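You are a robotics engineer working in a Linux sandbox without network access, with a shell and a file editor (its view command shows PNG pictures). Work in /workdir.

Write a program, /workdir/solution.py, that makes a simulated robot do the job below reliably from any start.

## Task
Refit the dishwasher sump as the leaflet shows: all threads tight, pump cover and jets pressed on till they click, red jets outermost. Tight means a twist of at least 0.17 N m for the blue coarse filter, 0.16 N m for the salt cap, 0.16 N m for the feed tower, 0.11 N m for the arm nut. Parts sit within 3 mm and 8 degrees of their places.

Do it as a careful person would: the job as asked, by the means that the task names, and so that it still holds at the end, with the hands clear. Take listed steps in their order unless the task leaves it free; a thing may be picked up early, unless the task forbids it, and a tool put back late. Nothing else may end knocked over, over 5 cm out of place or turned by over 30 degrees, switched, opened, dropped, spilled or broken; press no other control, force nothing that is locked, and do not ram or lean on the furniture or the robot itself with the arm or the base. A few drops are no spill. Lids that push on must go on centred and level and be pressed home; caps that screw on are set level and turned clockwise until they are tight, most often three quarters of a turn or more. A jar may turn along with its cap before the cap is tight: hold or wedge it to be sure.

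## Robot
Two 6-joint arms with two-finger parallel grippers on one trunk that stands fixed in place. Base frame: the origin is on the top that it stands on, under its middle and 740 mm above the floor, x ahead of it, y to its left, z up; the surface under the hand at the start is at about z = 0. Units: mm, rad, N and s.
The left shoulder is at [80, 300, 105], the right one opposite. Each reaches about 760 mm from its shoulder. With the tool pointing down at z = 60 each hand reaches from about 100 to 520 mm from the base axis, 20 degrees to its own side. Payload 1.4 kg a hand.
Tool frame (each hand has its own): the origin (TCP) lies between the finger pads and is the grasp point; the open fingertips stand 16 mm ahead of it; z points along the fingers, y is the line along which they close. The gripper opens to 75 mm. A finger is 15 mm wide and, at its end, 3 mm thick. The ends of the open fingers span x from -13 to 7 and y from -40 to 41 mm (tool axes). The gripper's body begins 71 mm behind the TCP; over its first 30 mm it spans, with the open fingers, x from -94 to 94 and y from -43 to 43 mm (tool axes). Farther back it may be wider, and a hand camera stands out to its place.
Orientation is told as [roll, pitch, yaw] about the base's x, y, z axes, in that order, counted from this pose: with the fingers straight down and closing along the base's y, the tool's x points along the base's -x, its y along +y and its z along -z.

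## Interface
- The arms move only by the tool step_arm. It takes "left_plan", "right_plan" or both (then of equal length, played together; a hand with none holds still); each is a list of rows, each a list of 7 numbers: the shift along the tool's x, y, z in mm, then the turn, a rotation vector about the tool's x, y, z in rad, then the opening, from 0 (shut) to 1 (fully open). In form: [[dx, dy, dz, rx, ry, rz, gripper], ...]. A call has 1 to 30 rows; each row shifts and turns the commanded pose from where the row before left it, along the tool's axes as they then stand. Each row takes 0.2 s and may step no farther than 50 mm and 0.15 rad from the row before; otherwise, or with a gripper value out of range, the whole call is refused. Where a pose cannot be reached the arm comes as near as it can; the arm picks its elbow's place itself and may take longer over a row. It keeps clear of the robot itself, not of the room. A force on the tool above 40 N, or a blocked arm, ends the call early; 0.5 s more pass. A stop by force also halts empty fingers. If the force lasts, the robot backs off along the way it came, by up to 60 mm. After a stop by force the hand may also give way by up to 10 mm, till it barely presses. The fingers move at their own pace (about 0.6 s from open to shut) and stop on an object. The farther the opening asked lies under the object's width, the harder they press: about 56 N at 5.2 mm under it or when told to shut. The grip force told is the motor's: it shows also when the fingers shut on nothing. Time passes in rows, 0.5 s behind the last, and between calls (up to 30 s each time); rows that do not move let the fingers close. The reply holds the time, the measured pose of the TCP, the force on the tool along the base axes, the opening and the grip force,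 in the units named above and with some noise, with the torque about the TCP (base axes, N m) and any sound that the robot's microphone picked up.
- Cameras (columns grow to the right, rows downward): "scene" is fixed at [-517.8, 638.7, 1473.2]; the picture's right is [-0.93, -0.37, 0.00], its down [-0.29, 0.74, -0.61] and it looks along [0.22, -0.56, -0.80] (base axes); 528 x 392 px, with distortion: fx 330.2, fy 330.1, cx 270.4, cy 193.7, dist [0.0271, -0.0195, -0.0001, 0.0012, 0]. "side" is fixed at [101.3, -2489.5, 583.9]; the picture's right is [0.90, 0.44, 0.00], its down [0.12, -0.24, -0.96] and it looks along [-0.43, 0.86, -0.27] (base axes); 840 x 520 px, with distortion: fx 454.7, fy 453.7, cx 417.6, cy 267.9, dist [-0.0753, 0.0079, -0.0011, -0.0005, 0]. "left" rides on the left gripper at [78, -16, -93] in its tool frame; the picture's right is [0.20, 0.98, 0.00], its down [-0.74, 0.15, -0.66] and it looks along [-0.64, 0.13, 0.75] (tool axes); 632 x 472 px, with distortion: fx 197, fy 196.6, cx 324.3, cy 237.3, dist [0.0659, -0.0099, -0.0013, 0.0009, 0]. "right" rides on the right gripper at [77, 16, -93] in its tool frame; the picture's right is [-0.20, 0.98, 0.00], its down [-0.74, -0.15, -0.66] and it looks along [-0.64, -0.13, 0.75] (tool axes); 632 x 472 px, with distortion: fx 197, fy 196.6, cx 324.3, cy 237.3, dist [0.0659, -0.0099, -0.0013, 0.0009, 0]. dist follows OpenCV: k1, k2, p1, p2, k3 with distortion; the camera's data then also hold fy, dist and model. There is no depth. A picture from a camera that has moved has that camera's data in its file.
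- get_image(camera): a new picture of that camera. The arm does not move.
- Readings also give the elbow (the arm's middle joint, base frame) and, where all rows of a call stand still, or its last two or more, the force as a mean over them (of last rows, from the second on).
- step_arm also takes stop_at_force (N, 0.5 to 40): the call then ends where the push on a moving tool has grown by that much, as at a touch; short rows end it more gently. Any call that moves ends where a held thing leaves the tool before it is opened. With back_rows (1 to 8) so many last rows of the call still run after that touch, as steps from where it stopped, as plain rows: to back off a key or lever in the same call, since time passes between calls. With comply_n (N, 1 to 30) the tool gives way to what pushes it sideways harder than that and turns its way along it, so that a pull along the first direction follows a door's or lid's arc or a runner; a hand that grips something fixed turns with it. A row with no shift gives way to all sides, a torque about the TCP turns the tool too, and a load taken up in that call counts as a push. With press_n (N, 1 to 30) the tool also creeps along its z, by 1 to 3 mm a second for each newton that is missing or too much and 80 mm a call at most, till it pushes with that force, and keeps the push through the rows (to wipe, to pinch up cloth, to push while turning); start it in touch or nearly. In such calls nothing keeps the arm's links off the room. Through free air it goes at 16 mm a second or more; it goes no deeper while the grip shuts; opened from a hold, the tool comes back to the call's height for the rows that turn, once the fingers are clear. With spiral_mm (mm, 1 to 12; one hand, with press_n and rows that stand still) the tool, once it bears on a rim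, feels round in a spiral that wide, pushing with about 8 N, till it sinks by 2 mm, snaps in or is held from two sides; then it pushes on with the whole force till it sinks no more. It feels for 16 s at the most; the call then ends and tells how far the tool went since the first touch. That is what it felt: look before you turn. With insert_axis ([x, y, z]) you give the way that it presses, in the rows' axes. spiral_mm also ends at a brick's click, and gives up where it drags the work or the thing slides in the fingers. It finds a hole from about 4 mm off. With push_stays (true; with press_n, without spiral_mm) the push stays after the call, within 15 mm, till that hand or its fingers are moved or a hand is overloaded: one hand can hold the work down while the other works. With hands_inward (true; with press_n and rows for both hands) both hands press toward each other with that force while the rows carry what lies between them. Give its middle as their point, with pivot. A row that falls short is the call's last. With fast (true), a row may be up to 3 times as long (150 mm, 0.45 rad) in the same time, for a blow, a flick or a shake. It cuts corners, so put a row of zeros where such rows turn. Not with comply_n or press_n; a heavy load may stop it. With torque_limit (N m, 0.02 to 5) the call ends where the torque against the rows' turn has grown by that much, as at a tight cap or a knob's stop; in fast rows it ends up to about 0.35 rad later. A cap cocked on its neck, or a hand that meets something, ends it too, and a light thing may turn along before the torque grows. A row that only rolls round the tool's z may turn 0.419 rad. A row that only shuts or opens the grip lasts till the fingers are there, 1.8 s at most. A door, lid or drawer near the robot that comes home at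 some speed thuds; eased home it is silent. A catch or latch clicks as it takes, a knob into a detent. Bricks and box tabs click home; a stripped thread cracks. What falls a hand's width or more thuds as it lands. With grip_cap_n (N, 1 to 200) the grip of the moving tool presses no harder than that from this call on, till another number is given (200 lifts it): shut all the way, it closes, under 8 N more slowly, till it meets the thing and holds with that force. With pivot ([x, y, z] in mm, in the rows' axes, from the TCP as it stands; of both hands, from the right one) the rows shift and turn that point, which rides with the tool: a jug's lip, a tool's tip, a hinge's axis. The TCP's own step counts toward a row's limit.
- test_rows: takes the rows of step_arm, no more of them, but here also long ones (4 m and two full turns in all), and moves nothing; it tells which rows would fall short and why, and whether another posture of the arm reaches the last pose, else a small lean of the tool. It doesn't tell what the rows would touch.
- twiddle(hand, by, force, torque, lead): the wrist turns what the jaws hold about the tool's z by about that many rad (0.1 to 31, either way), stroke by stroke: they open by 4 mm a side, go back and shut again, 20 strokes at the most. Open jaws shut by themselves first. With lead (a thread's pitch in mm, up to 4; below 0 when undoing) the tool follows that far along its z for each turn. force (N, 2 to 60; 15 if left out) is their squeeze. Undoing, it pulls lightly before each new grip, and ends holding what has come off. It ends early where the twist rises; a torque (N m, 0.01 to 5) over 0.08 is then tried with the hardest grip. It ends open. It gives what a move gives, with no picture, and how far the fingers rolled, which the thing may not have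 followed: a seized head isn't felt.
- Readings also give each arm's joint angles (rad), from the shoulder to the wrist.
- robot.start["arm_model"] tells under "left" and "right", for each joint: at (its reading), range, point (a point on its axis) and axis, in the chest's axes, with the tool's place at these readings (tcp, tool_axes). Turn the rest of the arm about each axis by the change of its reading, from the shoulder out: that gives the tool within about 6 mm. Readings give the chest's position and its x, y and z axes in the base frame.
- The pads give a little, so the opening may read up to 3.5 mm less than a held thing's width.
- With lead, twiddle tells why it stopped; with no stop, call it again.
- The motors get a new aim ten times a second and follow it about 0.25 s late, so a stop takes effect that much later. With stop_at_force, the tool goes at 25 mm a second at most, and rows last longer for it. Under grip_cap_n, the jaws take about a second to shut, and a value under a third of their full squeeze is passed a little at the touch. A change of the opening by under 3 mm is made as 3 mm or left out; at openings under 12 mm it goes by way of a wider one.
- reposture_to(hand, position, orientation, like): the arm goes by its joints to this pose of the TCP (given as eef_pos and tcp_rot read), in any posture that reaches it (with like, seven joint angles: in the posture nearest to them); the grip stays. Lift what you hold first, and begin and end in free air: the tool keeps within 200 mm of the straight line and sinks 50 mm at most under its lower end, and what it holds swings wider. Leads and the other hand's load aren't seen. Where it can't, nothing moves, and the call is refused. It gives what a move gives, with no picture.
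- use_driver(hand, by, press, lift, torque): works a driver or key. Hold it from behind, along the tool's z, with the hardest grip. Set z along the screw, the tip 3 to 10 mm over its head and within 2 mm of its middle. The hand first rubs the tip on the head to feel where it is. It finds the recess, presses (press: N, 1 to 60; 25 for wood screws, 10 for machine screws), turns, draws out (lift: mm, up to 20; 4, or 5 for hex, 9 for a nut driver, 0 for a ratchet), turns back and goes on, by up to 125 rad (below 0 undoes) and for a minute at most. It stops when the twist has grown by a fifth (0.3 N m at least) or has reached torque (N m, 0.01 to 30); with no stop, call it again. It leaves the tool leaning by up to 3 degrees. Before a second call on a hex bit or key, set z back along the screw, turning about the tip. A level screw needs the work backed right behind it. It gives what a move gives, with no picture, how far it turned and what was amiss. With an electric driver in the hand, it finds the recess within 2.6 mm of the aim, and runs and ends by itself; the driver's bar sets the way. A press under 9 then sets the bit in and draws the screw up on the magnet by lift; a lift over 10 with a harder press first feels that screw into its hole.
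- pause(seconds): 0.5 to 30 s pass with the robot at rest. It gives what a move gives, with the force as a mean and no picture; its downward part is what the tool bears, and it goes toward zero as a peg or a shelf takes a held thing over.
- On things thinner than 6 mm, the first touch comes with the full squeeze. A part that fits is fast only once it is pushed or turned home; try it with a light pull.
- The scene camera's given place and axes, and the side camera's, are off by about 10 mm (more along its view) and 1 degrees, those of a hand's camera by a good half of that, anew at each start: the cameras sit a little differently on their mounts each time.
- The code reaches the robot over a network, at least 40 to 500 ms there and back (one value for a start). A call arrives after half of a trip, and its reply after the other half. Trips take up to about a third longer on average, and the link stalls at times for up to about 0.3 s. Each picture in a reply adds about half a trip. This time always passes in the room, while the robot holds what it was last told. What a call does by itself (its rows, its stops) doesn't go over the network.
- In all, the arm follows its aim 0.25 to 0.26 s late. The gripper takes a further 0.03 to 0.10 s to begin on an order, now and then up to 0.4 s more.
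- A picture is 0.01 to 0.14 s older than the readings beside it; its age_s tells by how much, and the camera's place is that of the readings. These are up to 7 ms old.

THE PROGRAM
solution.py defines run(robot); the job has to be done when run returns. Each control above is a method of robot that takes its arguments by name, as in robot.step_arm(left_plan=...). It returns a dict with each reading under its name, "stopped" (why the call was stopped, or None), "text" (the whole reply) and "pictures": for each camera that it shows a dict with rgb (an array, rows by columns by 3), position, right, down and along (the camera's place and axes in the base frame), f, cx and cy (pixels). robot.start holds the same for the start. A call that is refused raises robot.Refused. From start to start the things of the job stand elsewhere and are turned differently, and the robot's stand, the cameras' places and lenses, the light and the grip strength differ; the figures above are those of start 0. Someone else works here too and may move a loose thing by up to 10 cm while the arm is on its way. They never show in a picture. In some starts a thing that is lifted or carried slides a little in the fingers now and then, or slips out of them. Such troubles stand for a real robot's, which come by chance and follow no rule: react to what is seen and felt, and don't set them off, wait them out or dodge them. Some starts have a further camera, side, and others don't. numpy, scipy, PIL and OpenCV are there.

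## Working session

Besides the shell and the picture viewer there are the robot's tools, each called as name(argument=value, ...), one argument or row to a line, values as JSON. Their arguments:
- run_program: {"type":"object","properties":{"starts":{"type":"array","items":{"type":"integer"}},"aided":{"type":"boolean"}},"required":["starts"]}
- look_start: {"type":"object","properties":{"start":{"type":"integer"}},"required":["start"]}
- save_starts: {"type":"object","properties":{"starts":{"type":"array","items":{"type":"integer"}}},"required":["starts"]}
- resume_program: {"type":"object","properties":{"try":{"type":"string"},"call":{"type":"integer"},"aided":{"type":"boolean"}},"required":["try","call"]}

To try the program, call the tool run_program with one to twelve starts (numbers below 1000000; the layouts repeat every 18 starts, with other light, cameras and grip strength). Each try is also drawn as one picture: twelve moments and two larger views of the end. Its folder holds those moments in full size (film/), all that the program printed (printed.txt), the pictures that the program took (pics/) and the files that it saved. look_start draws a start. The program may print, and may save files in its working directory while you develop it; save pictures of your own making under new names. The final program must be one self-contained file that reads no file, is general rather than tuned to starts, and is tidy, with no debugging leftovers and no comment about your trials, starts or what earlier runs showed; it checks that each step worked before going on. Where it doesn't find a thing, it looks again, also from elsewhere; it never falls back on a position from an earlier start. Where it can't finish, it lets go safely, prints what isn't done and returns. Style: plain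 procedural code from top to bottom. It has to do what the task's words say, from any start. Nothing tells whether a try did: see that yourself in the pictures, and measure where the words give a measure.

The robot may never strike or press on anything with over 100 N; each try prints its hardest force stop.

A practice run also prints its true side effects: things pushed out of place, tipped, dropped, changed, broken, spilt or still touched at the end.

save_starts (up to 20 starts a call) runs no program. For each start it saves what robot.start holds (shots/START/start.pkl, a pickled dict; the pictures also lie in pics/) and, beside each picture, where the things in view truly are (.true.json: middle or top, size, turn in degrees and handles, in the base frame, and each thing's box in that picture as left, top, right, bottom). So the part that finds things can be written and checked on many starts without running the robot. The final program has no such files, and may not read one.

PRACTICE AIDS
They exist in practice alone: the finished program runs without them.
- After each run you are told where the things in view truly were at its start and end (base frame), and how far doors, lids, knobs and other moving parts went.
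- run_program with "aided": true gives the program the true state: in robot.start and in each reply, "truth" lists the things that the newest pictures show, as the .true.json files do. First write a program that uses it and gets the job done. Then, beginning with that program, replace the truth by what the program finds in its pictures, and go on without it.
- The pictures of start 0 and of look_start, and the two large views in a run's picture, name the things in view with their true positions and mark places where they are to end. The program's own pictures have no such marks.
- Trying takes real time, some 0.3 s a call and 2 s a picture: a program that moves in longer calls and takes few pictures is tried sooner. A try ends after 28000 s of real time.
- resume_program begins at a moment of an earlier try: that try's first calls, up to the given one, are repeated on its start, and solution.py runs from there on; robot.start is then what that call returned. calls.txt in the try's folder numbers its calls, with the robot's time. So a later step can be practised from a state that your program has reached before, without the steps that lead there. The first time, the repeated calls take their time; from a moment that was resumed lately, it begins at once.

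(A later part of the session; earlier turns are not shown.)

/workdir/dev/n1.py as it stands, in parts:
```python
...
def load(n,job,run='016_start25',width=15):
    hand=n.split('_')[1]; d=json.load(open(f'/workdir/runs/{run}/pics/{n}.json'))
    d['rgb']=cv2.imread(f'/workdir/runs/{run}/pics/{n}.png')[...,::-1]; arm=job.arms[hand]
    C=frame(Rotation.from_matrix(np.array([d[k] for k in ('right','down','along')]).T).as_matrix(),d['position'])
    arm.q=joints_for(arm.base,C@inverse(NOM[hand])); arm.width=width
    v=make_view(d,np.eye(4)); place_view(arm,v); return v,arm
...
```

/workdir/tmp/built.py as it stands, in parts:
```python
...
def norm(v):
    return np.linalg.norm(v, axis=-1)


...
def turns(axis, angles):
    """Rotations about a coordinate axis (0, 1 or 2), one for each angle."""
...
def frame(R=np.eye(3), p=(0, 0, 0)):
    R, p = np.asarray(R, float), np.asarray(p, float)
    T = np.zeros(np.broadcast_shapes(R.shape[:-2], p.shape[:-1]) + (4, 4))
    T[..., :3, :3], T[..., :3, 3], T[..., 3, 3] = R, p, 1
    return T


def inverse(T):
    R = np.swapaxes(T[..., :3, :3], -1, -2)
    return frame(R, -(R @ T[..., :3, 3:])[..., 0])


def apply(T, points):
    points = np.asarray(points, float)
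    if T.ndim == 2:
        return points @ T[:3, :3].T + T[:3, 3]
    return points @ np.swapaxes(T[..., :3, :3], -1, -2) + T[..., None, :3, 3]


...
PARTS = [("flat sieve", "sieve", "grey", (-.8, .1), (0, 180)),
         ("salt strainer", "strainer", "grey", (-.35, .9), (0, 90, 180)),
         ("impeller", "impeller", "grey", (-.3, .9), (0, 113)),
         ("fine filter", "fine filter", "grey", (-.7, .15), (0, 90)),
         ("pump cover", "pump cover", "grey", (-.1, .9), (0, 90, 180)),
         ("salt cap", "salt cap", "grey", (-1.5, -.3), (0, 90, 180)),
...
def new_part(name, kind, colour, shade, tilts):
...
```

```bash
cd /workdir; sed -n 330,600p src/i_handling.py; cat dev/rp.py dev/stub.py dev/r1.py
```

```text
    along = misses @ sight
    doubt = np.hypot(along / 2.5, norm(misses - along[:, None] * sight) / 0.6).min()
    if doubt > 3:
        depth = np.clip(depth + (8.6 - misses[0, 2]) * sight[2] / (sight[2] ** 2 + 0.04), -4, 4)
    note(job, "  slip", misses[0], "sight", sight * 100, "doubt", doubt, "depth", depth, "score", found.score, "tilt", np.degrees(angle_between(found.T[:3, 2], UP)))
    part.T = shifted(part.T, depth * sight)
    arm.held = inverse(view.tool) @ part.T
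    return doubt <= 3


def insert(job, arm):
    """Puts the load on its seat. Returns its pose there in the middle of a stroke, and the range of turn round that."""
    part = arm.load
    (P,), (cost,), (span,) = seat_costs(job, arm, part, shifted(inverse(arm.held), 2.5 * UP)[None], arm.width)
    if cost >= BARRED:
        raise Setback("it cannot be fitted as it is held")
    R = P[:3, :3] @ turns(2, span)
    if part.kind == "jet":
        R = turn(tipping(part_of(job, "spray arm").T, part.nipple)) @ R
    for attempt in range(4):
        seat = seat_of(job, part)
        T = frame(R, (*seat.T[:2, 3], seat.rim + 9)) @ inverse(arm.held)
        if attempt:
            glide(job, arm, shifted(true_pose(arm), (seat.rim + 7 - part.T[2, 3]) * UP), 10, down=0)
        (glide if attempt else travel)(job, arm, T)
        view = look(job, arm)
        if not (attempt and part.kind == "jet"):
            see_load(job, arm, view)
        see_support(job, part, view)
        seat = seat_of(job, part)
        P = frame(R, seat.T[:3, 3])
        T = shifted(P, (seat.rim + 3.5 - P[2, 3]) * UP) @ inverse(arm.held)
        if ease(arm, T) < 0:
            raise Setback("it has slid too far in the fingers")
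        glide(job, arm, T)
        settle(job, arm, T, arm.held[:3, 3], 0.8, 5)
        note(job, "  hover", (part.T - P)[:3, 3], np.degrees(angle_between(part.T[:3, 2], UP)), "rim", seat.rim - P[2, 3], "bearing", seat.bearing - P[2, 3])
        part.seated = (slip_over if part.kind == "jet" else rub_down)(job, arm, P) or clicked(job, part)
        allow_drift(job, 0.7)
        if part.seated:
            return frame(R @ turns(2, -span), (*seat.T[:2, 3], min(part.T[2, 3], seat.bearing))), span
    raise Setback("it does not go onto its seat")


def arc(arm, P, G, first, last):
    """Joint readings that take the grasp G round a part's axis, from one angle to another counted from its pose P."""
    return joints_to(arm, P @ frame(turns(2, np.linspace(first, last, int(abs(last - first) / 0.1) + 2)[1:])) @ G)


def stroke(job, arm, P, span):
    """Turns the load clockwise through one stroke, in small steps once it resists; tells whether it is tight."""
    part, at = arm.load, span
    while at > 0.05 - span:
        goal, limit = (at - 0.07, {}) if part.firm else (-span, {"torque_limit": 0.15})
        reply = follow(job, arm, arc(arm, P, inverse(arm.held), at, goal), down=4, **limit)
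        now = turn_vector(part.T[:3, :3] @ P[:3, :3].T)[2]
        part.turned = getattr(part, "turned", 0) + at - (now if reply["stopped"] else goal)  # DEV
        at = now if reply["stopped"] else goal
        twist = arm.torque[2] + np.cross(true_pose(arm)[:3, 3] - P[:3, 3], arm.force)[2] / 1000
        note(job, "    stroke", np.degrees(part.turned), np.degrees([at, now]), "tz", twist, "F", arm.force, (part.T - P)[:3, 3], bool(reply["stopped"]))
        part.twist = twist - np.median(part.idle)
        part.firm = part.firm + 1 if reply["stopped"] or part.twist > 0.12 else 0
        if part.twist > 2.3 * THREADS[part.kind][0] or part.firm > 9:
            return True
        if not part.firm:
            part.idle.append(twist)
    return False


def tighten(job, arm, P, span, G, width):
    """Screws the load down stroke by stroke; tells whether it has come up tight."""
    part, seat = arm.load, seat_of(job, arm.load)
    pitch = THREADS[part.kind][1]
    for count in range(int(((seat.bearing - seat.T[2, 3]) / pitch + 1.5) * np.pi / span)):
        if stroke(job, arm, P, span):
            return True
        follow(job, arm, [arm.q], down=1)
        P[2, 3] = max(P[2, 3] - pitch * span / np.pi, seat.T[2, 3] - 1)
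        arm.load, part.T = None, P @ frame(turns(2, span))
        set_grip(job, arm, min(width + 12, 75))
        follow(job, arm, arc(arm, P, G, -span, span), 46)
        if count % 5 == 3:
            see_again(job, part, look(job, arm), 1)
            P[:3, 3] = part.T[:3, 3]
            part.T = P @ frame(turns(2, span))
        close_on(job, arm, part, G, width, 2)
    return False


def clicked(job, part):
    return part.kind in SNAPS and job.clicks > 0


def press_home(job, arm):
    """Pushes the load down harder and harder until it clicks."""
    part, q = arm.load, arm.q
    part.presses += 1
    for force in (9, 14, 19, 24, 30):
        if not clicked(job, part):
            follow(job, arm, [q], down=force)
            note(job, "    press", force, (part.T - seat_of(job, part).T)[:3, 3], "F", arm.force, job.clicks)


def leave_seated(job, arm):
    """Lets go of the load on its seat, and makes sure that it sits there: by its click, by a look, or by two more."""
    part = arm.load
    let_go(job, arm, lambda T: shifted(T, 35 * UP))
    allow_drift(job, 1.5 if part.kind in THREADS else 0.5)
    see_on_seat(job, part, [look(job, arm)])
    if clicked(job, part):
        part.T, part.seated, part.fast = seat_of(job, part).T, True, True
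    if not part.seated:
        see_on_seat(job, part, views_of(job, part, apply(seat_of(job, part).T, part.middle)) or [look(job, arm)])
    if not part.seated:
        part.fast = False
        raise Setback("it does not sit on its seat")


def seat_load(job, arm):
    """Puts the load on its seat, starts its thread or presses it home, and lets go."""
    part = arm.load
    P, span = insert(job, arm)
    part.turned = 0  # DEV
    part.firm, part.idle, part.presses = 0, [0.06], 0
    if part.kind in THREADS:
        stroke(job, arm, P, span)
    elif part.kind in SNAPS and true_pose(arm)[2, 2] < -0.65:
        press_home(job, arm)
    leave_seated(job, arm)


def reconsider(job, part):
    """Searches the whole bench for a part that the hands miss time and again: something else may pass for it."""
    last = part.T, part.score
    find_parts(job, overview(job), [part])
    if part.score <= SURE:
        part.T, part.score = last


def bring(job, part):
    """Takes a part to its seat, or to a place from which it can be taken better."""
    part.misses += 1
    if part.misses % 4 == 0:
        reconsider(job, part)
    inspect(job, part)
    if part.seated:
        return
    move = plan(job, part, 7) or plan(job, part, 3.5) or plan_askew(job, part)
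    if move is None:
        raise Setback("no hand can take it where it lies")
    arm = move.arm
    pick(job, part, move)
    if move.place is not None:
        put_down(job, arm, np.vstack([move.place[None], free_places(job, part)]))
    else:
        seat_load(job, arm)


def take_seated(job, part):
    """Grips a part on its seat in the way that suits turning or pressing it best."""
    G, widths, own = grasps_of(part, job.arms["left"])
    offers = [(arm, *seat_costs(job, arm, part, G, widths[0])) for arm in job.arms.values()]
    costs = np.array([costs + own for _, _, costs, _ in offers])
    k, g = np.unravel_index(costs.argmin(), costs.shape)
    if costs.min() >= BARRED:
        raise Unfinished("no hand can work on the " + part.name)
    arm, P, span = offers[k][0], frame(offers[k][1][g, :3, :3], part.T[:3, 3]), offers[k][3][g]
    part.T = P @ frame(turns(2, span))
    grip(job, arm, part, part.T @ G[g], widths[g], min(widths[g] + 14, 75), shifted(part.T @ G[g], 35 * UP))
    P[:3, 3] = part.T[:3, 3]
    return arm, P, span, G[g], widths[g]


def straighten(job, part):
    """Turns the spray arm by a nipple or a jet until it lies along the sump, which then bears the push on the jets."""
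    jets = {jet.nipple: jet for jet in job.parts if jet.kind == "jet" and jet.seated}
    G = grasps_of(part_of(job, "jet"), job.arms["left"])[0]
    G, offers = (SPINS[:, None] @ G[G[:, 2, 2] < -0.6][::2]).reshape(-1, 4, 4), []
    for x, share, arm in [(x, share, arm) for x in NIPPLES for share in (1, 0.5) for arm in job.arms.values()]:
        angles, width = -skew(job, part) * share * np.linspace(0, 1, 3), 15.8 if x in jets else 7.6
        T = (part.T @ frame(turns(2, angles)) @ frame(p=(x, 0, JET_FOOT - 1.3 * (x not in jets))))[:, None] @ G
        costs = pose_costs(job, arm, jets.get(x), T, width + 14, shifted(T, 35 * UP)).max(0) + G[:, 2, 2]
        offers.append((costs.min() + 9 * (1 - share) + 60 / abs(x), arm, T[0, costs.argmin()], angles[-1], width))
    cost, arm, T, angle, width = min(offers, key=lambda o: o[0])
    if cost > BARRED / 2:
        raise Setback("no hand can turn it")
    note(job, "  straighten", arm.name, cost, np.degrees(angle), T[:3, 3])
    grip(job, arm, part, T, width, width + 14, shifted(T, 35 * UP))
    before = part.T
    follow(job, arm, arc(arm, before, inverse(arm.held), 0, angle), 14, down=0)
    after, part.T = part.T, before
    move_seated(job, part, after)
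    leave_seated(job, arm)


def fasten(job, part):
    """Screws or presses home a part that sits on its seat. One that stays loose is set on anew."""
    if part.kind == "spray arm":
        part.fast = abs(skew(job, part)) < 0.1
        if not part.fast:
            straighten(job, part)
    elif part.kind in THREADS:
        arm, *hold = take_seated(job, part)
        if tighten(job, arm, *hold):
            leave_seated(job, arm)
            part.fast = part.T[2, 3] < seat_of(job, part).T[2, 3] + 3 + 1.5 * part.checked
            part.firm, part.checked = 1, True
        else:
            lift(job, arm)
            seat_load(job, arm)
    elif part.kind in SNAPS:
        arm = take_seated(job, part)[0]
        if part.presses < 4:
            press_home(job, arm)
            leave_seated(job, arm)
        else:
            lift(job, arm)
            seat_load(job, arm)
    else:
        part.fast = True


def recover(job):
    """Frees both hands after a setback; what they still hold is put down."""
    for arm in job.arms.values():
        part = arm.load
        if part and arm.width > 3 and not (part.seated or clicked(job, part)):
            for way in (lay_aside, drop_gently):
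                try:
                    if arm.load and arm.width > 3:
                        way(job, arm)
                except Setback:
                    pass
        if arm.load:
            arm.load = None
            if not part.seated:
                part.score, part.T, part.places = 0., rested(job, part, part.T), []
            set_grip(job, arm, max(arm.width + 12, 30))
        if true_pose(arm)[2, 3] < 190:
            glide(job, arm, backed_off(true_pose(arm), 35), 12)


def lay_aside(job, arm):
    if arm.load.T[2, 3] < seat_of(job, arm.load).rim + 10:
        lift(job, arm)
    put_down(job, arm, np.vstack([free_places(job, arm.load), job.origin[None]]))


def drop_gently(job, arm):
    """Lets go of the load just over the place that it came from, however it is held."""
    part = arm.load
    P = rested(job, part, shifted(part.T, apply(job.origin, part.middle) - apply(part.T, part.middle)))
    follow(job, arm, way_to(job, arm, shifted(P, 25 * UP) @ inverse(arm.held)))
    set_down(job, arm, P)
# offline replay of a run's pictures: readings are derived from the pictures' camera poses
import os; os.environ['OPENBLAS_NUM_THREADS']='1'; os.environ['OMP_NUM_THREADS']='1'
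import sys,glob,json,re; sys.path.insert(0,'/workdir/dev')
from dbg import *
from j_job import *
import j_job
cv2.setNumThreads(1)
from scipy.spatial.transform import Rotation
def pic(f):
    j=json.load(open(f[:-3]+'json')); j['rgb']=cv2.imread(f)[...,::-1]; return j
def camT(j): return frame(Rotation.from_matrix(np.array([j[k] for k in ('right','down','along')]).T).as_matrix(),j['position'])
S0=pickle.load(open('/workdir/shots/65/start.pkl','rb'))
MOUNT={h:inverse(read_pose(S0,h))@camT(S0['pictures'][h]) for h in ('left','right')}
def put(r,h,f):
    T=camT(pic(f))@inverse(MOUNT[h]); r[h+'_eef_pos']=T[:3,3]; r[h+'_tcp_rot']=Rotation.from_matrix(T[:3,:3]@np.diag([-1.,1,-1])).as_euler('xyz')
class Replay:
    Refused=ValueError
    def __init__(s,d):
        d='/workdir/runs/'+d; s.start=dict(S0); s.d=d
        for h in ('left','right'): put(s.start,h,f'{d}/pics/000_{h}.png')
        s.fs=[f for f in sorted(glob.glob(d+'/pics/*.png'),key=lambda f:int(os.path.basename(f).split('_')[0])) if not os.path.basename(f).startswith('000')]; s.i=0
    def hand(s): return s.fs[s.i].split('_')[-1][:-4]
    def reading(s):
        r=dict(s.start); r['text']=''; r['stopped']=None; put(r,s.hand(),s.fs[s.i]); return r
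    def step_arm(s,**k): return s.reading()
    def get_image(s,camera):
        assert camera==s.hand(); s.i+=1; return dict(text='',pictures={camera:pic(s.fs[s.i-1])})
    def view(s,job,n): return s.nth(job,[int(os.path.basename(f).split('_')[0]) for f in s.fs].index(n))
    def nth(s,job,i):
        s.i=i; arm=job.arms[s.hand()]; take_readings(arm,s.reading()); return look(job,arm)
def fresh(R):
    return Record(robot=R,arms={h:new_arm(R.start,h) for h in ('left','right')},parts=[new_part(*e) for e in PARTS],sump=None,board=None,leaflet=None,drift=np.zeros((6,6)),clicks=0,origin=None,rng=np.random.default_rng(0))
def surveyed(d):
    """job and views after the survey, cached"""
    R=Replay(d); job=fresh(R); f=f'/workdir/tmp/sv/{d}.pkl'; os.makedirs('/workdir/tmp/sv',exist_ok=True)
    if os.path.exists(f):
        job.arms,job.sump,job.board,Ts=pickle.load(open(f,'rb')); views=[]
        for fn,(h,q,tool,T) in zip(R.fs,Ts):
            v=make_view(pic(fn),T,[(gripper_solids(75),tool)]); v.arm,v.q,v.tool=job.arms[h],q,tool; views.append(v)
    else:
        views=survey(job)
        for arm in job.arms.values(): learn_grey(job,arm,views)
        pickle.dump((job.arms,job.sump,job.board,[(v.arm.name,v.q,v.tool,v.T) for v in views]),open(f,'wb'))
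    return R,job,views
def runs(*names): return [os.path.basename(d) for n in names for d in sorted(glob.glob(f'/workdir/runs/{n}_start*'))]
import os; os.environ['OPENBLAS_NUM_THREADS']='1'; os.environ['OMP_NUM_THREADS']='1'
import sys; sys.path.insert(0,'/workdir/dev')
from harness import run
from rp import *
from multiprocessing import Pool
def go(d):
    R,job,views=surveyed(d); out={}
    for p in job.parts:
        if p.colour=='grey':
            out[p.name]=[(f.score,f.T) for f in seek(job,views,p,fits=6 if p.size>50 else 3)]
    return d,(job.board,out)
if __name__=='__main__':
    with Pool(2) as P: pickle.dump(dict(P.map(go,runs('019','020','021','022','024'),1)),open('/workdir/tmp/r1.pkl','wb'))
```

```bash
cd /workdir; cat > dev/r2.py <<'E'
from rp import *
D=pickle.load(open('/workdir/tmp/r1.pkl','rb')); L=pickle.load(open('/workdir/dev/layouts.pkl','rb'))
print(len(D)); 
for t in L[3]: print({k:(np.round(v,0).tolist() if isinstance(v,(list,np.ndarray)) and len(v) and isinstance(v[0],(int,float)) else v) for k,v in t.items() if k not in('box',)})
E
cd dev; python r2.py; cat harness.py; ls ../runs | tail -40
```

```text
53
{'name': 'pump impeller', 'centre': [242.0, -329.0, 25.0], 'size': [34.0, 34.0, 27.0], 'yaw': 81.0, 'tilt': 0, 'foot_top_z': [11.0, 38.0]}
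{'name': 'flat sieve', 'centre': [457.0, 352.0, 19.0], 'size': [104.0, 104.0, 16.0], 'yaw': 98.0, 'tilt': 0, 'foot_top_z': [11.0, 27.0]}
{'name': 'fine filter', 'centre': [355.0, 427.0, 32.0], 'size': [46.0, 46.0, 42.0], 'yaw': -156.0, 'tilt': 0, 'foot_top_z': [11.0, 53.0]}
{'name': 'salt strainer', 'centre': [362.0, -157.0, 24.0], 'size': [36.0, 36.0, 25.0], 'yaw': -11.0, 'tilt': 0, 'foot_top_z': [11.0, 36.0]}
{'name': 'yellow bearing ring', 'centre': [253.0, 295.0, 26.0], 'size': [32.0, 32.0, 9.0], 'yaw': -90.0, 'tilt': 0, 'foot_top_z': [21.0, 30.0]}
{'name': 'spray arm', 'centre': [186.0, 78.0, 13.0], 'size': [296.0, 46.0, 25.0], 'yaw': -92.0, 'tilt': 0, 'foot_top_z': [0.0, 25.0]}
{'name': 'pump cover', 'centre': [188.0, -228.0, 22.0], 'size': [51.0, 51.0, 33.0], 'yaw': 21.0, 'tilt': 13, 'foot_top_z': [-2.0, 45.0]}
{'name': 'blue coarse filter', 'centre': [488.0, 473.0, 37.0], 'size': [50.0, 50.0, 52.0], 'yaw': -164.0, 'tilt': 0, 'foot_top_z': [11.0, 63.0]}
{'name': 'salt cap', 'centre': [479.0, -262.0, 27.0], 'size': [52.0, 52.0, 31.0], 'yaw': -28.0, 'tilt': 0, 'foot_top_z': [11.0, 42.0]}
{'name': 'feed tower', 'centre': [347.0, 349.0, 28.0], 'size': [36.0, 36.0, 104.0], 'yaw': -45.0, 'tilt': 91, 'foot_top_z': [9.0, 47.0]}
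{'name': 'arm nut', 'centre': [280.0, 345.0, 21.0], 'size': [30.0, 30.0, 20.0], 'yaw': 127.0, 'tilt': 0, 'foot_top_z': [11.0, 31.0]}
{'name': 'red jet', 'centre': [415.0, -136.0, 20.0], 'size': [16.0, 16.0, 18.0], 'yaw': -15.0, 'tilt': 0, 'foot_top_z': [11.0, 29.0]}
{'name': 'green jet', 'centre': [419.0, -218.0, 20.0], 'size': [16.0, 16.0, 18.0], 'yaw': -80.0, 'tilt': 0, 'foot_top_z': [11.0, 29.0]}
{'name': 'green jet', 'centre': [306.0, -320.0, 20.0], 'size': [16.0, 16.0, 18.0], 'yaw': -106.0, 'tilt': 0, 'foot_top_z': [11.0, 29.0]}
{'name': 'red jet', 'centre': [412.0, -368.0, 9.0], 'size': [16.0, 16.0, 18.0], 'yaw': -54.0, 'tilt': 0, 'foot_top_z': [0.0, 18.0]}
{'name': 'dishwasher sump', 'centre': [400.0, 60.0, 32.0], 'size': [284.0, 188.0, 42.0], 'yaw': -90.0, 'tilt': 0, 'foot_top_z': [11.0, 53.0]}
from dbg import *
import j_job, traceback, resource
from j_job import *
TN={'impeller':'pump impeller','coarse filter':'blue coarse filter','bearing ring':'yellow bearing ring'}
def fmt(x):
    if isinstance(x,(float,np.floating)): return '%.2f'%x
    if isinstance(x,np.ndarray): return '['+' '.join('%.1f'%v for v in x.ravel())+']'
    if isinstance(x,(list,tuple)): return '('+' '.join(map(fmt,x))+')'
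    return str(x)
class Logger(Spy):
    def __init__(s,robot): Spy.__init__(s,robot); s.k=0; s.last=[]; s.t0=time.time(); s.cur='x'; os.makedirs('snaps',exist_ok=True)
    def note_truth(s,r):
        if r.get('truth'):
            s.last=r['truth']
            for t in s.last:
                if t['name']=='dishwasher sump': s.sump=t
    def note(s,*a):
        if isinstance(a[0],str) and a[0]=='PART': s.cur=a[1].replace(' ','_'); a=a+('call',s.n,'t',s.t,'wall',time.time()-s.t0,'cpu',time.process_time(),'MB',resource.getrusage(0).ru_maxrss//1024)
        s.say(*map(fmt,a))
        if a[0]=='SETBACK':
            s.sb=s.__dict__.get('sb',0)+1
            if s.sb>10: raise SystemError('too many setbacks')
        if time.time()-s.t0>5400 and a[0]=='SETBACK': raise SystemError('too long')
    def snap(s,job,view,part,T,label):
        s.k+=1; im=overlay(view,[(part.shape,T)],apply(T,part.middle),max(70,3.2*min(part.size,100)),220)
        cv2.putText(im,'%d %s p%d'%(s.k,label,s.pics),(3,12),0,0.4,(0,0,0),3); cv2.putText(im,'%d %s p%d'%(s.k,label,s.pics),(3,12),0,0.4,(255,255,0),1)
        cv2.imwrite('snaps/%03d_%s.jpg'%(s.k,s.cur),im[...,::-1])
        if s.last and hasattr(s,'sump') and s.__dict__.get('sump'):
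            su=s.sump; S=frame(turns(2,np.radians((su['yaw']+180)%180-90)),[*su['centre'][:2],0]); mine=apply(S@inverse(job.sump),apply(T,part.middle))
            ts=[t for t in s.last if t['name']==TN.get(part.name,part.name)]
            if ts:
                t=min(ts,key=lambda t:norm(t['centre']-mine)); s.say('      #%d p%d %s: mine-true'%(s.k,s.pics,label),fmt(mine-t['centre']),'true',t['centre'],'tilt',t.get('tilt'),'yaw',t['yaw'],t.get('foot_top_z'))
                return
        s.say('      #%d p%d %s'%(s.k,s.pics,label))
    def keep(s,job):
        d=dict(job.__dict__); d.pop('robot'); pickle.dump(Record(**d),open(f'job{s.n}.pkl','wb')); s.say('KEEP',s.n)
    def resumed(s,job):
        if s.start['t']==0: return job
        w=open('/workdir/tmp/resume.txt').read().split('\n'); f,n=w[0].split(); job=pickle.load(open(f,'rb')); job.robot=s; s.n=int(n)
        for p in job.parts:
            for k,v in new_part(*PARTS[0]).__dict__.items(): p.__dict__.setdefault(k,v)
        exec('\n'.join(w[1:]),globals(),dict(job=job,start=s.start)); return job
    def __getattr__(s,m):
        if m in ('sump',): raise AttributeError(m)
        return Spy.__getattr__(s,m)
def run(robot):
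    L=Logger(robot)
    try: j_job.run(L)
    except Exception: L.say(traceback.format_exc()); print(traceback.format_exc()[-500:])
    L.note('PART','end')
020_start56
020_start57
020_start58
020_start59
020_start60
020_start61
020_start62
020_start66
020_start68
020_start69
020_start70
021_start54
021_start63
021_start64
021_start65
021_start67
021_start71
021_start73
021_start76
021_start77
021_start79
021_start84
021_start87
022_start59
022_start61
022_start65
022_start79
022_start87
024_start1000
024_start1001
024_start1002
024_start1003
024_start1004
024_start1005
024_start1006
024_start1007
024_start1008
024_start1009
024_start1010
024_start1011
```

```bash
cd /workdir; cat > dev/r2.py <<'E'
from rp import *
D=pickle.load(open('/workdir/tmp/r1.pkl','rb')); L=pickle.load(open('/workdir/dev/layouts.pkl','rb'))
TN={'impeller':'pump impeller','coarse filter':'blue coarse filter','bearing ring':'yellow bearing ring'}
P={e[0]:new_part(*e) for e in PARTS}
def truth(d,board):
    st=int(d.split('start')[1]); ts=L[st%18]; su=[t for t in ts if t['name']=='dishwasher sump'][0]
    S=frame(turns(2,np.radians((su['yaw']+180)%180-90)),[*su['centre'][:2],0]); M=board@inverse(S)
    return [(t['name'],apply(M,t['centre']),t['tilt']) for t in ts if t is not su]
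def what(tr,x):
    n,c,_=min(tr,key=lambda t:norm((t[1]-x)[:2])); return n if norm((c-x)[:2])<25 else '-'
if __name__=='__main__':
  for d,(board,out) in D.items():
    tr=truth(d,board)
    for name,fs in out.items():
        p=P[name]; right=[s for s,T in fs if what(tr,apply(T,p.middle))==TN.get(name,name)]; wrong=[(s,what(tr,apply(T,p.middle)),apply(inverse(board),apply(T,p.middle)).round(0)) for s,T in fs if what(tr,apply(T,p.middle))!=TN.get(name,name)]
        r=max(right,default=0); w=max(wrong,default=(0,'-',0),key=lambda x:x[0])
        if w[0]>r-0.04 or w[0]>0.5: print(d,name,'right %.2f'%r,'wrong %.2f'%w[0],w[1],w[2], 'tilt',[t[2] for t in tr if t[0]==TN.get(name,name)])
E
cd dev; python r2.py
```

```text
Traceback (most recent call last):
  File "/workdir/dev/r2.py", line 13, in <module>
    tr=truth(d,board)
  File "/workdir/dev/r2.py", line 8, in truth
    return [(t['name'],apply(M,t['centre']),t['tilt']) for t in ts if t is not su]
                                            ~^^^^^^^^
KeyError: 'tilt'
```

```bash
cd /workdir/dev; sed -i "s/,t\['tilt'\]) for/,t.get('tilt',-1)) for/" r2.py; python r2.py
```

```text
019_start24 pump cover right 0.75 wrong 0.58 salt cap [-110. -374.   32.] tilt [0]
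019_start27 fine filter right 0.35 wrong 0.43 salt cap [  84. -413.   40.] tilt [21]
019_start27 feed tower right 0.40 wrong 0.38 salt cap [ 115. -412.   24.] tilt [0]
019_start27 arm nut right 0.00 wrong 0.40 - [-206.  335.   22.] tilt []Traceback (most recent call last):
  File "/workdir/dev/r2.py", line 13, in <module>
    tr=truth(d,board)
  File "/workdir/dev/r2.py", line 6, in truth
    st=int(d.split('start')[1]); ts=L[st%18]; su=[t for t in ts if t['name']=='dishwasher sump'][0]
                                                 ~~~~~~~~~~~~~~~~~~~~~~~~~~~~~~~~~~~~~~~~~~~~~~~^^^
IndexError: list index out of range
```

```bash
cd /workdir; ls shots | tr '\n' ' '; ls shots/65 shots/65/pics; python - <<'E'
import pickle
L=pickle.load(open('/workdir/dev/layouts.pkl','rb'))
for k in sorted(L): print(k,len(L[k]),[t['centre'] for t in L[k] if t['name']=='dishwasher sump'])
E
ls runs/024_start1011; grep -n "layouts.pkl" dev/*.py
```

```text
0 1 10 11 12 13 14 15 16 17 2 3 4 5 58 6 61 65 67 7 73 79 8 87 9 shots/65:
pics
start.pkl

shots/65/pics:
000_left.json
000_left.png
000_left.true.json
000_right.json
000_right.png
000_right.true.json
000_scene.json
000_scene.png
000_scene.true.json
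000_side.json
000_side.png
000_side.true.json
0 16 [[400.0, 10.0, 32.0]]
1 17 [[400.0, -40.0, 32.0]]
2 21 [[400.0, 160.0, 32.0]]
3 16 [[400.0, 60.0, 32.0]]
4 19 [[400.0, 60.0, 32.0]]
5 18 [[400.0, 160.0, 32.0]]
6 19 [[400.0, 60.0, 32.0]]
7 18 [[400.0, 60.0, 32.0]]
8 16 [[400.0, -40.0, 32.0]]
9 16 [[400.0, 60.0, 32.0]]
10 16 []
11 19 [[400.0, 10.0, 32.0]]
12 19 [[400.0, 160.0, 32.0]]
13 18 [[350.0, -40.0, 32.0]]
14 20 [[400.0, 110.0, 32.0]]
15 16 []
16 17 [[400.0, 260.0, 32.0]]
17 18 [[400.0, 260.0, 32.0]]
calls.txt
film
film.png
job24.pkl
job48.pkl
job73.pkl
job97.pkl
log.txt
pics
printed.txt
snaps
solution.py
dev/l1.py:14:pickle.dump(A,open('layouts.pkl','wb'))
dev/m2.py:3:A=pickle.load(open('layouts.pkl','rb')); TN2={v:k for k,v in TN.items()}
dev/r2.py:2:D=pickle.load(open('/workdir/tmp/r1.pkl','rb')); L=pickle.load(open('/workdir/dev/layouts.pkl','rb'))
```

```bash
cd /workdir; cat dev/l1.py; cat shots/10/pics/000_scene.true.json | head -c 1500; echo; for s in 10 15 9; do grep -o '"name": "[a-z ]*"' shots/$s/pics/*.true.json | sed 's/.*name": //' | sort | uniq -c | tr '\n' ' '; echo; done
```

```text
import json,glob,numpy as np,pickle,os
sh={'pump impeller':'imp','flat sieve':'sv','fine filter':'ff','salt strainer':'str','spray arm':'arm','pump cover':'cov','blue coarse filter':'bl','salt cap':'cap','feed tower':'tw','arm nut':'nut','red jet':'R','green jet':'G','yellow bearing ring':'ring'}
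A={}
for s in range(18):
    th={}
    for f in glob.glob(f'../shots/{s}/pics/*.true.json'):
        for t in json.load(open(f))['things']: th[t['name'],tuple(t['centre'])]=t
    if os.path.exists(f'../runs/006_start{s}/things.pkl'):
        for t in pickle.load(open(f'../runs/006_start{s}/things.pkl','rb')):
            if not any(k[0]==t['name'] and np.linalg.norm(np.subtract(k[1],t['centre']))<6 for k in th): th[t['name'],tuple(t['centre'])]=t
    A[s]=list(th.values())
    su=([t['centre'] for t in A[s] if t['name']=='dishwasher sump']+[[0,0]])[0]
    print(s,'S%d,%d'%tuple(su[:2]),' '.join('%s%d,%d%s'%(sh[t['name']],*t['centre'][:2],'/%d'%t['tilt'] if t['tilt']>3 else '') for t in sorted(A[s],key=lambda t:t['name']) if t['name'] in sh and 'ring' not in t['name']))
pickle.dump(A,open('layouts.pkl','wb'))
{"time_s": 0.0, "things": [{"name": "pump impeller", "centre": [150.0, -11.0, 14.0], "size": [34.0, 34.0, 27.0], "yaw": -157.0, "tilt": 0, "foot_top_z": [0.0, 27.0], "box": [318, 251, 331, 266]}, {"name": "flat sieve", "centre": [445.0, 534.0, 19.0], "size": [104.0, 104.0, 16.0], "yaw": 174.0, "tilt": 0, "foot_top_z": [11.0, 27.0], "box": [198, 125, 221, 144]}, {"name": "fine filter", "centre": [327.0, 572.0, 32.0], "size": [46.0, 46.0, 42.0], "yaw": 163.0, "tilt": 0, "foot_top_z": [11.0, 53.0], "box": [183, 146, 187, 156]}, {"name": "salt strainer", "centre": [313.0, -36.0, 24.0], "size": [36.0, 36.0, 25.0], "yaw": 102.0, "tilt": 0, "foot_top_z": [11.0, 36.0], "box": [341, 202, 355, 216]}, {"name": "yellow bearing ring", "centre": [253.0, 395.0, 26.0], "size": [32.0, 32.0, 9.0], "yaw": -90.0, "tilt": 0, "foot_top_z": [21.0, 30.0], "box": [207, 174, 217, 184]}, {"name": "spray arm", "centre": [230.0, 127.0, 24.0], "size": [296.0, 46.0, 25.0], "yaw": 95.0, "tilt": 0,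 "foot_top_z": [11.0, 36.0], "box": [240, 198, 338, 231]}, {"name": "pump cover", "centre": [279.0, -157.0, 28.0], "size": [51.0, 51.0, 33.0], "yaw": 86.0, "tilt": 0, "foot_top_z": [11.0, 44.0], "box": [379, 223, 403, 245]}, {"name": "blue coarse filter", "centre": [462.0, 396.0, 37.0], "size": [50.0, 50.0, 52.0], "yaw": -50.0, "tilt": 0, "foot_top_z": [11.0, 63.0], "box": [233, 126, 247, 145]}, {"name": "salt cap", "centre": [437.0, -201.0, 27.0], "size": [52.0, 52.0, 31.0], "yaw": -30.0, "tilt": 0, "foot_top_z": 
      4 "arm nut"       4 "blue coarse filter"       4 "feed tower"       4 "fine filter"       4 "flat sieve"       8 "green jet"       4 "pump cover"       4 "pump impeller"       8 "red jet"       4 "red tea towel"       4 "salt cap"       4 "salt strainer"       4 "spray arm"       4 "yellow bearing ring" 
      4 "arm nut"       4 "blue coarse filter"       4 "brush pot"       4 "feed tower"       4 "fine filter"       4 "flat sieve"       4 "green jet"       4 "outlet tee"       4 "pump cover"       8 "red jet"       4 "red tea towel"       4 "salt cap"       4 "salt strainer"       4 "spray arm"       4 "yellow bearing ring" 
      4 "blue coarse filter"       4 "dishwasher sump"       4 "feed tower"       4 "fine filter"       4 "flat sieve"       8 "green jet"       4 "pump cover"       4 "pump impeller"       8 "red jet"       4 "red tea towel"       4 "salt cap"       4 "salt strainer"       4 "spray arm"       4 "yellow bearing ring" 
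```

```bash
cd /workdir/dev; python - <<'E'
s=open('r2.py').read()
a=s.index("    st=int(d"); b=s.index("def what")
s=s[:a]+'''    st=int(d.split('start')[1]); ts=L[st%18]; su=[t['centre'] for t in ts if t['name']=='dishwasher sump']+[np.subtract(t['centre'],(-147,235,0)) for t in ts if 'ring' in t['name']]
    M=board@inverse(frame(p=[*su[0][:2],0]))
    return [(t['name'],apply(M,t['centre']),t.get('tilt',-1)) for t in ts if t['name']!='dishwasher sump']
'''+s[b:]
s=s.replace("        if w[0]>r-0.04 or w[0]>0.5:","        if any(t[0]==TN.get(name,name) for t in tr) and (w[0]>r-0.04 or w[0]>0.5):")
open('r2.py','w').write(s)
E
python r2.py
```

```text
019_start24 pump cover right 0.75 wrong 0.58 salt cap [-110. -374.   32.] tilt [0]
019_start27 fine filter right 0.35 wrong 0.43 salt cap [  84. -413.   40.] tilt [21]
019_start27 feed tower right 0.40 wrong 0.38 salt cap [ 115. -412.   24.] tilt [0]
019_start33 pump cover right 0.73 wrong 0.53 fine filter [ 57. 386.  19.] tilt [0]
019_start36 feed tower right 0.13 wrong 0.32 - [-160.   96.   28.] tilt [91]
019_start41 impeller right 0.78 wrong 0.54 feed tower [126. 576.  12.] tilt [0]
019_start44 pump cover right 0.76 wrong 0.51 salt cap [ -77. -315.   33.] tilt [0]
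019_start47 impeller right 0.64 wrong 0.53 feed tower [  5. 421.  25.] tilt [0]
019_start47 feed tower right 0.20 wrong 0.34 - [ 53. 383.  36.] tilt [91]
019_start49 pump cover right 0.64 wrong 0.51 salt cap [ -60. -293.   31.] tilt [0]
019_start53 pump cover right 0.71 wrong 0.51 salt cap [-114. -369.   33.] tilt [13]
020_start55 salt strainer right 0.88 wrong 0.79 - [-57. 274.  28.] tilt [0]
020_start56 impeller right 0.00 wrong 0.49 - [ 13. 242.  22.] tilt [0]
020_start57 pump cover right 0.68 wrong 0.52 fine filter [-34. 368.  19.] tilt [13]
020_start60 pump cover right 0.68 wrong 0.55 salt cap [-110. -374.   33.] tilt [0]
020_start61 arm nut right 0.47 wrong 0.43 salt cap [  60. -418.   29.] tilt [0]
020_start66 fine filter right 0.70 wrong 0.51 salt cap [  97. -404.   32.] tilt [90]
020_start68 salt strainer right 0.82 wrong 0.51 - [-145.  334.   29.] tilt [0]
020_start70 salt strainer right 0.68 wrong 0.60 - [-62. 294.  29.] tilt [0]
020_start70 pump cover right 0.64 wrong 0.51 fine filter [109. 367.  37.] tilt [16]
021_start54 impeller right 0.69 wrong 0.53 - [ 13. 277.  23.] tilt [0]
021_start67 arm nut right 0.20 wrong 0.37 salt strainer [ -59. -189.   26.] tilt [0]
021_start71 pump cover right 0.72 wrong 0.51 salt cap [-113. -370.   33.] tilt [13]
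021_start73 salt strainer right 0.92 wrong 0.81 - [-57. 274.  28.] tilt [0]
021_start73 pump cover right 0.80 wrong 0.51 salt cap [  53. -320.   30.] tilt [0]
021_start76 pump cover right 0.74 wrong 0.60 fine filter [-34. 416.  17.] tilt [0]
021_start77 impeller right 0.64 wrong 0.55 feed tower [124. 575.  12.] tilt [0]
021_start77 pump cover right 0.72 wrong 0.51 fine filter [105. 281.  35.] tilt [0]
021_start79 salt strainer right 0.73 wrong 0.50 - [144. 208.  18.] tilt [0]
021_start84 salt strainer right 0.86 wrong 0.53 salt cap [  95. -413.   29.] tilt [0]
021_start87 pump cover right 0.79 wrong 0.54 fine filter [ 57. 386.  19.] tilt [0]
022_start59 salt strainer right 0.78 wrong 0.52 - [-181.  -81.   26.] tilt [0]
022_start87 pump cover right 0.80 wrong 0.52 fine filter [ 58. 386.  19.] tilt [0]
024_start1001 salt strainer right 0.94 wrong 0.58 feed tower [ 17. 401.  32.] tilt [0]
024_start1002 salt strainer right 0.90 wrong 0.53 salt cap [  98. -414.   26.] tilt [0]
024_start1004 impeller right 0.39 wrong 0.43 arm nut [-202.  251.   24.] tilt [0]
024_start1006 salt strainer right 0.57 wrong 0.54 - [-61. 295.  29.] tilt [0]
024_start1007 salt strainer right 0.79 wrong 0.54 - [-208. -126.   22.] tilt [0]
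024_start1009 salt strainer right 0.87 wrong 0.82 - [-57. 274.  28.] tilt [0]
024_start1010 salt strainer right 0.91 wrong 0.65 - [-82. 280.  29.] tilt [0]
```

```bash
cd /workdir/dev; cat > r3.py <<'E'
from r2 import *
for d in ['024_start1011','020_start55','020_start56','019_start27']:
    board,out=D[d]; tr=truth(d,board); print(d)
    for name,fs in out.items():
        p=P[name]; seen=[]; row=[]
        for s,T in fs:
            x=apply(T,p.middle)
            if all(norm(x-y)>20 for y in seen): seen.append(x); row.append('%.2f %s'%(s,what(tr,x)))
        print('  ',name,row[:5])
for t in L[1]: print(t['name'],t['centre'],t['size'])
E
python r3.py; head -40 ../runs/024_start1011/log.txt | cut -c1-220
```

```text
024_start1011
   flat sieve ['0.78 flat sieve', '0.35 salt cap', '0.22 salt cap', '0.16 -', '0.16 -']
   salt strainer ['0.94 salt strainer', '0.39 -', '0.35 -', '0.34 arm nut', '0.33 salt cap']
   impeller ['0.68 pump impeller', '0.47 -', '0.40 arm nut', '0.37 salt strainer', '0.37 -']
   fine filter ['0.67 fine filter', '0.39 spray arm', '0.36 -', '0.36 -', '0.35 -']
   pump cover ['0.54 pump cover', '0.49 salt cap', '0.46 -', '0.33 -', '0.33 -']
   salt cap ['0.79 salt cap', '0.29 -', '0.25 fine filter', '0.24 -', '0.24 pump cover']
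   feed tower ['0.57 feed tower', '0.30 -', '0.28 -', '0.27 -', '0.26 -']
   spray arm ['0.86 spray arm', '0.24 -', '0.23 -', '0.22 -', '0.22 -']
   arm nut ['0.74 arm nut', '0.35 -', '0.33 salt strainer', '0.32 -', '0.31 salt cap']
020_start55
   flat sieve ['0.84 flat sieve', '0.38 salt cap', '0.28 -', '0.24 fine filter', '0.23 -']
   salt strainer ['0.88 salt strainer', '0.79 -', '0.40 arm nut', '0.36 feed tower', '0.34 pump cover']
   impeller ['0.69 pump impeller', '0.45 -', '0.40 arm nut', '0.40 -', '0.33 -']
   fine filter ['0.61 fine filter', '0.35 salt cap', '0.30 -', '0.26 -', '0.25 -']
   pump cover ['0.79 pump cover', '0.42 salt cap', '0.39 fine filter', '0.33 -', '0.32 -']
   salt cap ['0.74 salt cap', '0.44 fine filter', '0.35 pump cover', '0.33 fine filter', '0.24 -']
   feed tower ['0.65 feed tower', '0.28 -', '0.28 -', '0.26 pump impeller', '0.26 -']
   spray arm ['0.66 spray arm', '0.29 -', '0.23 -', '0.21 -', '0.21 -']
   arm nut ['0.60 arm nut', '0.46 salt cap', '0.37 -', '0.35 -', '0.32 -']
020_start56
   flat sieve ['0.76 flat sieve', '0.34 -', '0.26 fine filter', '0.23 fine filter', '0.21 salt cap']
   salt strainer ['0.81 salt strainer', '0.50 -', '0.38 fine filter', '0.33 -', '0.33 -']
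   impeller ['0.49 -', '0.41 -', '0.40 -', '0.37 -', '0.34 -']
   fine filter ['0.59 fine filter', '0.34 salt cap', '0.30 -', '0.25 -', '0.22 spray arm']
   pump cover ['0.57 pump cover', '0.41 salt cap', '0.30 spray arm', '0.28 -', '0.26 -']
   salt cap ['0.64 salt cap', '0.34 salt cap', '0.28 fine filter', '0.25 pump cover', '0.25 -']
   feed tower ['0.51 feed tower', '0.33 -', '0.30 -', '0.30 -', '0.28 -']
   spray arm ['0.70 spray arm', '0.24 -', '0.20 -', '0.19 -', '0.19 -']
   arm nut ['0.57 arm nut', '0.37 -', '0.36 -', '0.35 salt strainer', '0.32 flat sieve']
019_start27
   flat sieve ['0.61 flat sieve', '0.28 salt cap', '0.23 fine filter', '0.23 fine filter', '0.19 pump cover']
   salt strainer ['0.85 salt strainer', '0.49 -', '0.30 -', '0.30 fine filter', '0.29 -']
   impeller ['0.56 pump impeller', '0.31 -', '0.30 -', '0.29 -', '0.28 -']
   fine filter ['0.43 salt cap', '0.35 fine filter', '0.26 -', '0.24 pump cover', '0.23 feed tower']
   pump cover ['0.79 pump cover', '0.45 -', '0.42 salt cap', '0.29 fine filter', '0.25 feed tower']
   salt cap ['0.73 salt cap', '0.33 pump cover', '0.30 salt cap', '0.30 fine filter', '0.21 -']
   feed tower ['0.40 feed tower', '0.38 salt cap', '0.26 -', '0.25 fine filter', '0.25 -']
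   spray arm ['0.81 spray arm', '0.28 -', '0.20 -', '0.20 -', '0.19 -']
   arm nut ['0.40 -', '0.40 salt strainer', '0.35 salt cap', '0.29 pump impeller', '0.28 salt cap']
pump impeller [201.0, -411.0, 20.0] [34.0, 34.0, 27.0]
flat sieve [433.0, 195.0, 19.0] [104.0, 104.0, 16.0]
fine filter [475.0, 325.0, 32.0] [46.0, 46.0, 42.0]
salt strainer [343.0, -255.0, 24.0] [36.0, 36.0, 25.0]
yellow bearing ring [253.0, 195.0, 26.0] [32.0, 32.0, 9.0]
spray arm [148.0, -7.0, 13.0] [296.0, 46.0, 25.0]
pump cover [222.0, -213.0, 28.0] [51.0, 51.0, 33.0]
blue coarse filter [322.0, 345.0, 37.0] [50.0, 50.0, 52.0]
salt cap [455.0, -359.0, 27.0] [52.0, 52.0, 31.0]
feed tower [335.0, 194.0, 28.0] [36.0, 36.0, 104.0]
arm nut [195.0, 244.0, 10.0] [30.0, 30.0, 20.0]
red jet [386.0, -218.0, 20.0] [16.0, 16.0, 18.0]
green jet [491.0, -470.0, 9.0] [16.0, 16.0, 18.0]
green jet [434.0, -440.0, 20.0] [16.0, 16.0, 18.0]
red jet [382.0, -426.0, 20.0] [16.0, 16.0, 18.0]
dishwasher sump [400.0, -40.0, 32.0] [284.0, 188.0, 42.0]
beige work board [358.0, -40.0, 11.0] [840.0, 296.0, 21.0]
KEEP 24
PART flat sieve call 24 t 24.30 wall 298.18 cpu 50.38 MB 307
    sump 0 18 0.65 [0.0 0.0 0.0]
    sump 0 145 0.62 [0.0 0.0 0.0]
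  inspect [462.9 364.3 20.7] left ((0.76 [465.3 365.2 19.5] 0.35) (0.76 [465.3 365.2 19.6] 0.36) (0.76 [465.3 365.2 19.5] 0.41) (0.75 [465.3 365.2 19.5] 0.37))
      #1 p14 inspect 0.76: mine-true [0.2 2.0 0.5] true [457.0, 352.0, 19.0] tilt 0 yaw 98.0 [11.0, 27.0]
      #2 p14 inspect 0.76: mine-true [0.2 2.0 0.5] true [457.0, 352.0, 19.0] tilt 0 yaw 98.0 [11.0, 27.0]
  plan left 2.52 lean 10.00 59.60 joints (0.12 0.57 1.44 0.99 -0.01 0.08) False
    sump 0 22 0.53 [0.0 0.0 0.0]
  again [-0.8 -1.9 0.9] 0.72 331 0.93
      #3 p15 again 0.72: mine-true [-0.5 0.0 1.3] true [457.0, 352.0, 19.0] tilt 0 yaw 98.0 [11.0, 27.0]
    sump 0 11 0.39 [0.0 0.0 0.0]
  again [-0.0 0.2 -0.5] 0.67 367 0.86
      #4 p16 again 0.67: mine-true [-0.5 0.3 0.8] true [457.0, 352.0, 19.0] tilt 0 yaw 98.0 [11.0, 27.0]
  grip left miss [0.3 0.1 0.6] width 57.80 59.60 F [1.4 0.5 2.0]
    sump 0 21 0.51 [0.0 0.0 0.0]
  load [-0.5 -0.0 -0.9 -0.2 -0.5 0.0] 0.67 346 y -0.03
      #5 p17 load 0.67: mine-true [-0.1 1.0 2.1] true [455.0, 352.0, 55.0] tilt 1 yaw 98.0 [47.0, 64.0]
    sump 0 456 0.65 [0.0 0.0 0.0]
  load [0.1 -0.1 -0.1 0.1 0.0 -0.0] 0.67 346 y -0.08
      #6 p18 load 0.67: mine-true [-0.3 -0.1 0.9] true [380.0, 142.0, 64.0] tilt 0 yaw 70.0 [56.0, 73.0]
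  hover [-0.5 -0.5 18.1] 0.06 rim 14.80 bearing 0.00
    lower 11.12 [-0.4 -0.3 11.9] F [-0.5 -0.9 0.3]
    lower 4.12 [-0.2 -0.1 4.5] F [-0.2 -1.1 0.9]
    lower -2.88 [-0.2 -0.4 0.6] F [0.9 0.4 3.9]
    sump 0 478 0.67 [0.2 -0.1 0.1]
  on seat snug [-0.4 -0.2 0.3] 0.62 free [-0.6 -0.2 0.5] 0.22 0.63 300 miss 0.41
      #7 p19 seat 0.62: mine-true [0.5 -0.1 -0.1] true [381.0, 142.0, 43.0] tilt 0 yaw 70.0 [35.0, 51.0]
KEEP 48
PART salt strainer call 48 t 80.40 wall 421.79 cpu 54.69 MB 307
    sump 0 115 0.67 [0.2 -0.3 0.1]
    sump 0 26 0.80 [0.2 -0.3 0.1]
  inspect [370.2 -146.5 23.2] left ((0.75 [371.0 -148.8 22.1] 0.61) (0.75 [371.0 -148.8 22.1] 0.65) (0.75 [371.0 -148.8 22.1] 0.62) (0.75 [371.0 -148.9 22.0] 0.69))
      #8 p21 inspect 0.75: mine-true [0.5 -2.6 -1.9] true [362.0, -157.0, 24.0] tilt 0 yaw -11.0 [11.0, 36.0]
      #9 p21 inspect 0.75: mine-true [0.5 -2.6 -1.9] true [362.0, -157.0, 24.0] tilt 0 yaw -11.0 [11.0, 36.0]
  plan right 2.74 lean 20.00 36.40 joints (0.43 0.15 2.01 0.66 -0.03 -0.05) False
    sump 0 309 0.61 [0.1 -0.2 0.1]
  again [-0.4 2.0 1.3] 0.75 119 0.95
      #10 p22 again 0.75: mine-true [0.1 -0.9 -0.3] true [362.0, -157.0, 24.0] tilt 0 yaw -11.0 [11.0, 36.0]
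    sump 0 238 0.63 [-0.0 -0.1 0.1]
```

```bash
cd /workdir; python - <<'E'
import pickle,json,glob
L=pickle.load(open('/workdir/dev/layouts.pkl','rb'))
parts=('pump impeller','flat sieve','fine filter','salt strainer','yellow bearing ring','spray arm','pump cover','blue coarse filter','salt cap','feed tower','arm nut','red jet','green jet')
for k in sorted(L):
    r=[t['centre'] for t in L[k] if 'ring' in t['name']]
    print(k,r,[(t['name'],t['centre'],t['size'],t['yaw'],t.get('tilt')) for t in L[k] if t['name'] not in parts and t['name']!='dishwasher sump'])
E
cat dev/dbg.py
```

```text
import sys; sys.path.insert(0,'/workdir/src')
from f_motion import *
import pickle,time,os
np.set_printoptions(precision=1,suppress=True,linewidth=200)
class Spy:
    """wraps robot: logs every call to log.txt"""
    def __init__(s,robot): s.r=robot; s.start=robot.start; s.Refused=robot.Refused; s.n=0; s.truth={}; s.note_truth(robot.start); s.f=open('log.txt','w'); s.pics=0; s.t=robot.start.get('t',0)
    def note_truth(s,r):
        for t in r.get('truth') or []:
            if 'tilt' in t and t['size'][0]<300: s.truth[t['name']+(str(round(t['centre'][0]/15))+','+str(round(t['centre'][1]/15)) if 'jet' in t['name'] else '')]=t
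    def say(s,*a): print(*a,file=s.f,flush=True)
    def __getattr__(s,m):
        def f(**k):
            r=getattr(s.r,m)(**k); s.n+=1; s.note_truth(r); s.t=r.get('t',s.t)
            if m=='get_image': s.pics+=1
            else:
                ex=[l for l in r['text'].split('\n') if l and not l.startswith(('t:','left_','right_','chest','left joints','right joints','head','stops so far'))]
                if ex: s.say('  !',s.n,'t',s.t,' | '.join(ex))
            return r
        return f
def overlay(view,items,P,size,n=300):
    eye=view.T[:3,3]; d=np.asarray(P,float)-eye; D=norm(d); d/=D
    u=unit(np.cross(d,UP)); w=np.cross(d,u); gg=(np.mgrid[0:n,0:n]-n/2)*size/n
    uv=project(view,P+gg[1][...,None]*u+gg[0][...,None]*w).astype(np.float32)
    im=cv2.remap(view.rgb,uv[...,0],uv[...,1],cv2.INTER_CUBIC)
    for k,(s,T) in enumerate(items):
        for q in apply(T,visible_edges(view,s,T,[o for j,o in enumerate(items) if j!=k])[0])-eye:
            if q@d>10: cv2.circle(im,tuple(((np.array([q@u,q@w])/(q@d)*D*n/size+n/2)*16).astype(int).clip(-99999,99999).tolist()),13,(255,0,255),-1,cv2.LINE_AA,4)
    return im
def sheet(ims,cols,name='/workdir/tmp/a.png',labels=None):
    H=max(i.shape[0] for i in ims);W=max(i.shape[1] for i in ims); o=np.zeros(((len(ims)+cols-1)//cols*H,cols*W,3),np.uint8)
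    for k,i in enumerate(ims):
        i=np.ascontiguousarray(i).copy()
        if labels: cv2.putText(i,str(labels[k]),(4,14),0,0.45,(0,0,0),3); cv2.putText(i,str(labels[k]),(4,14),0,0.45,(255,255,0),1)
        o[k//cols*H:k//cols*H+i.shape[0],k%cols*W:k%cols*W+i.shape[1]]=i
    cv2.imwrite(name,o[...,::-1])Traceback (most recent call last):
  File "<stdin>", line 6, in <module>
KeyError: 'size'
```

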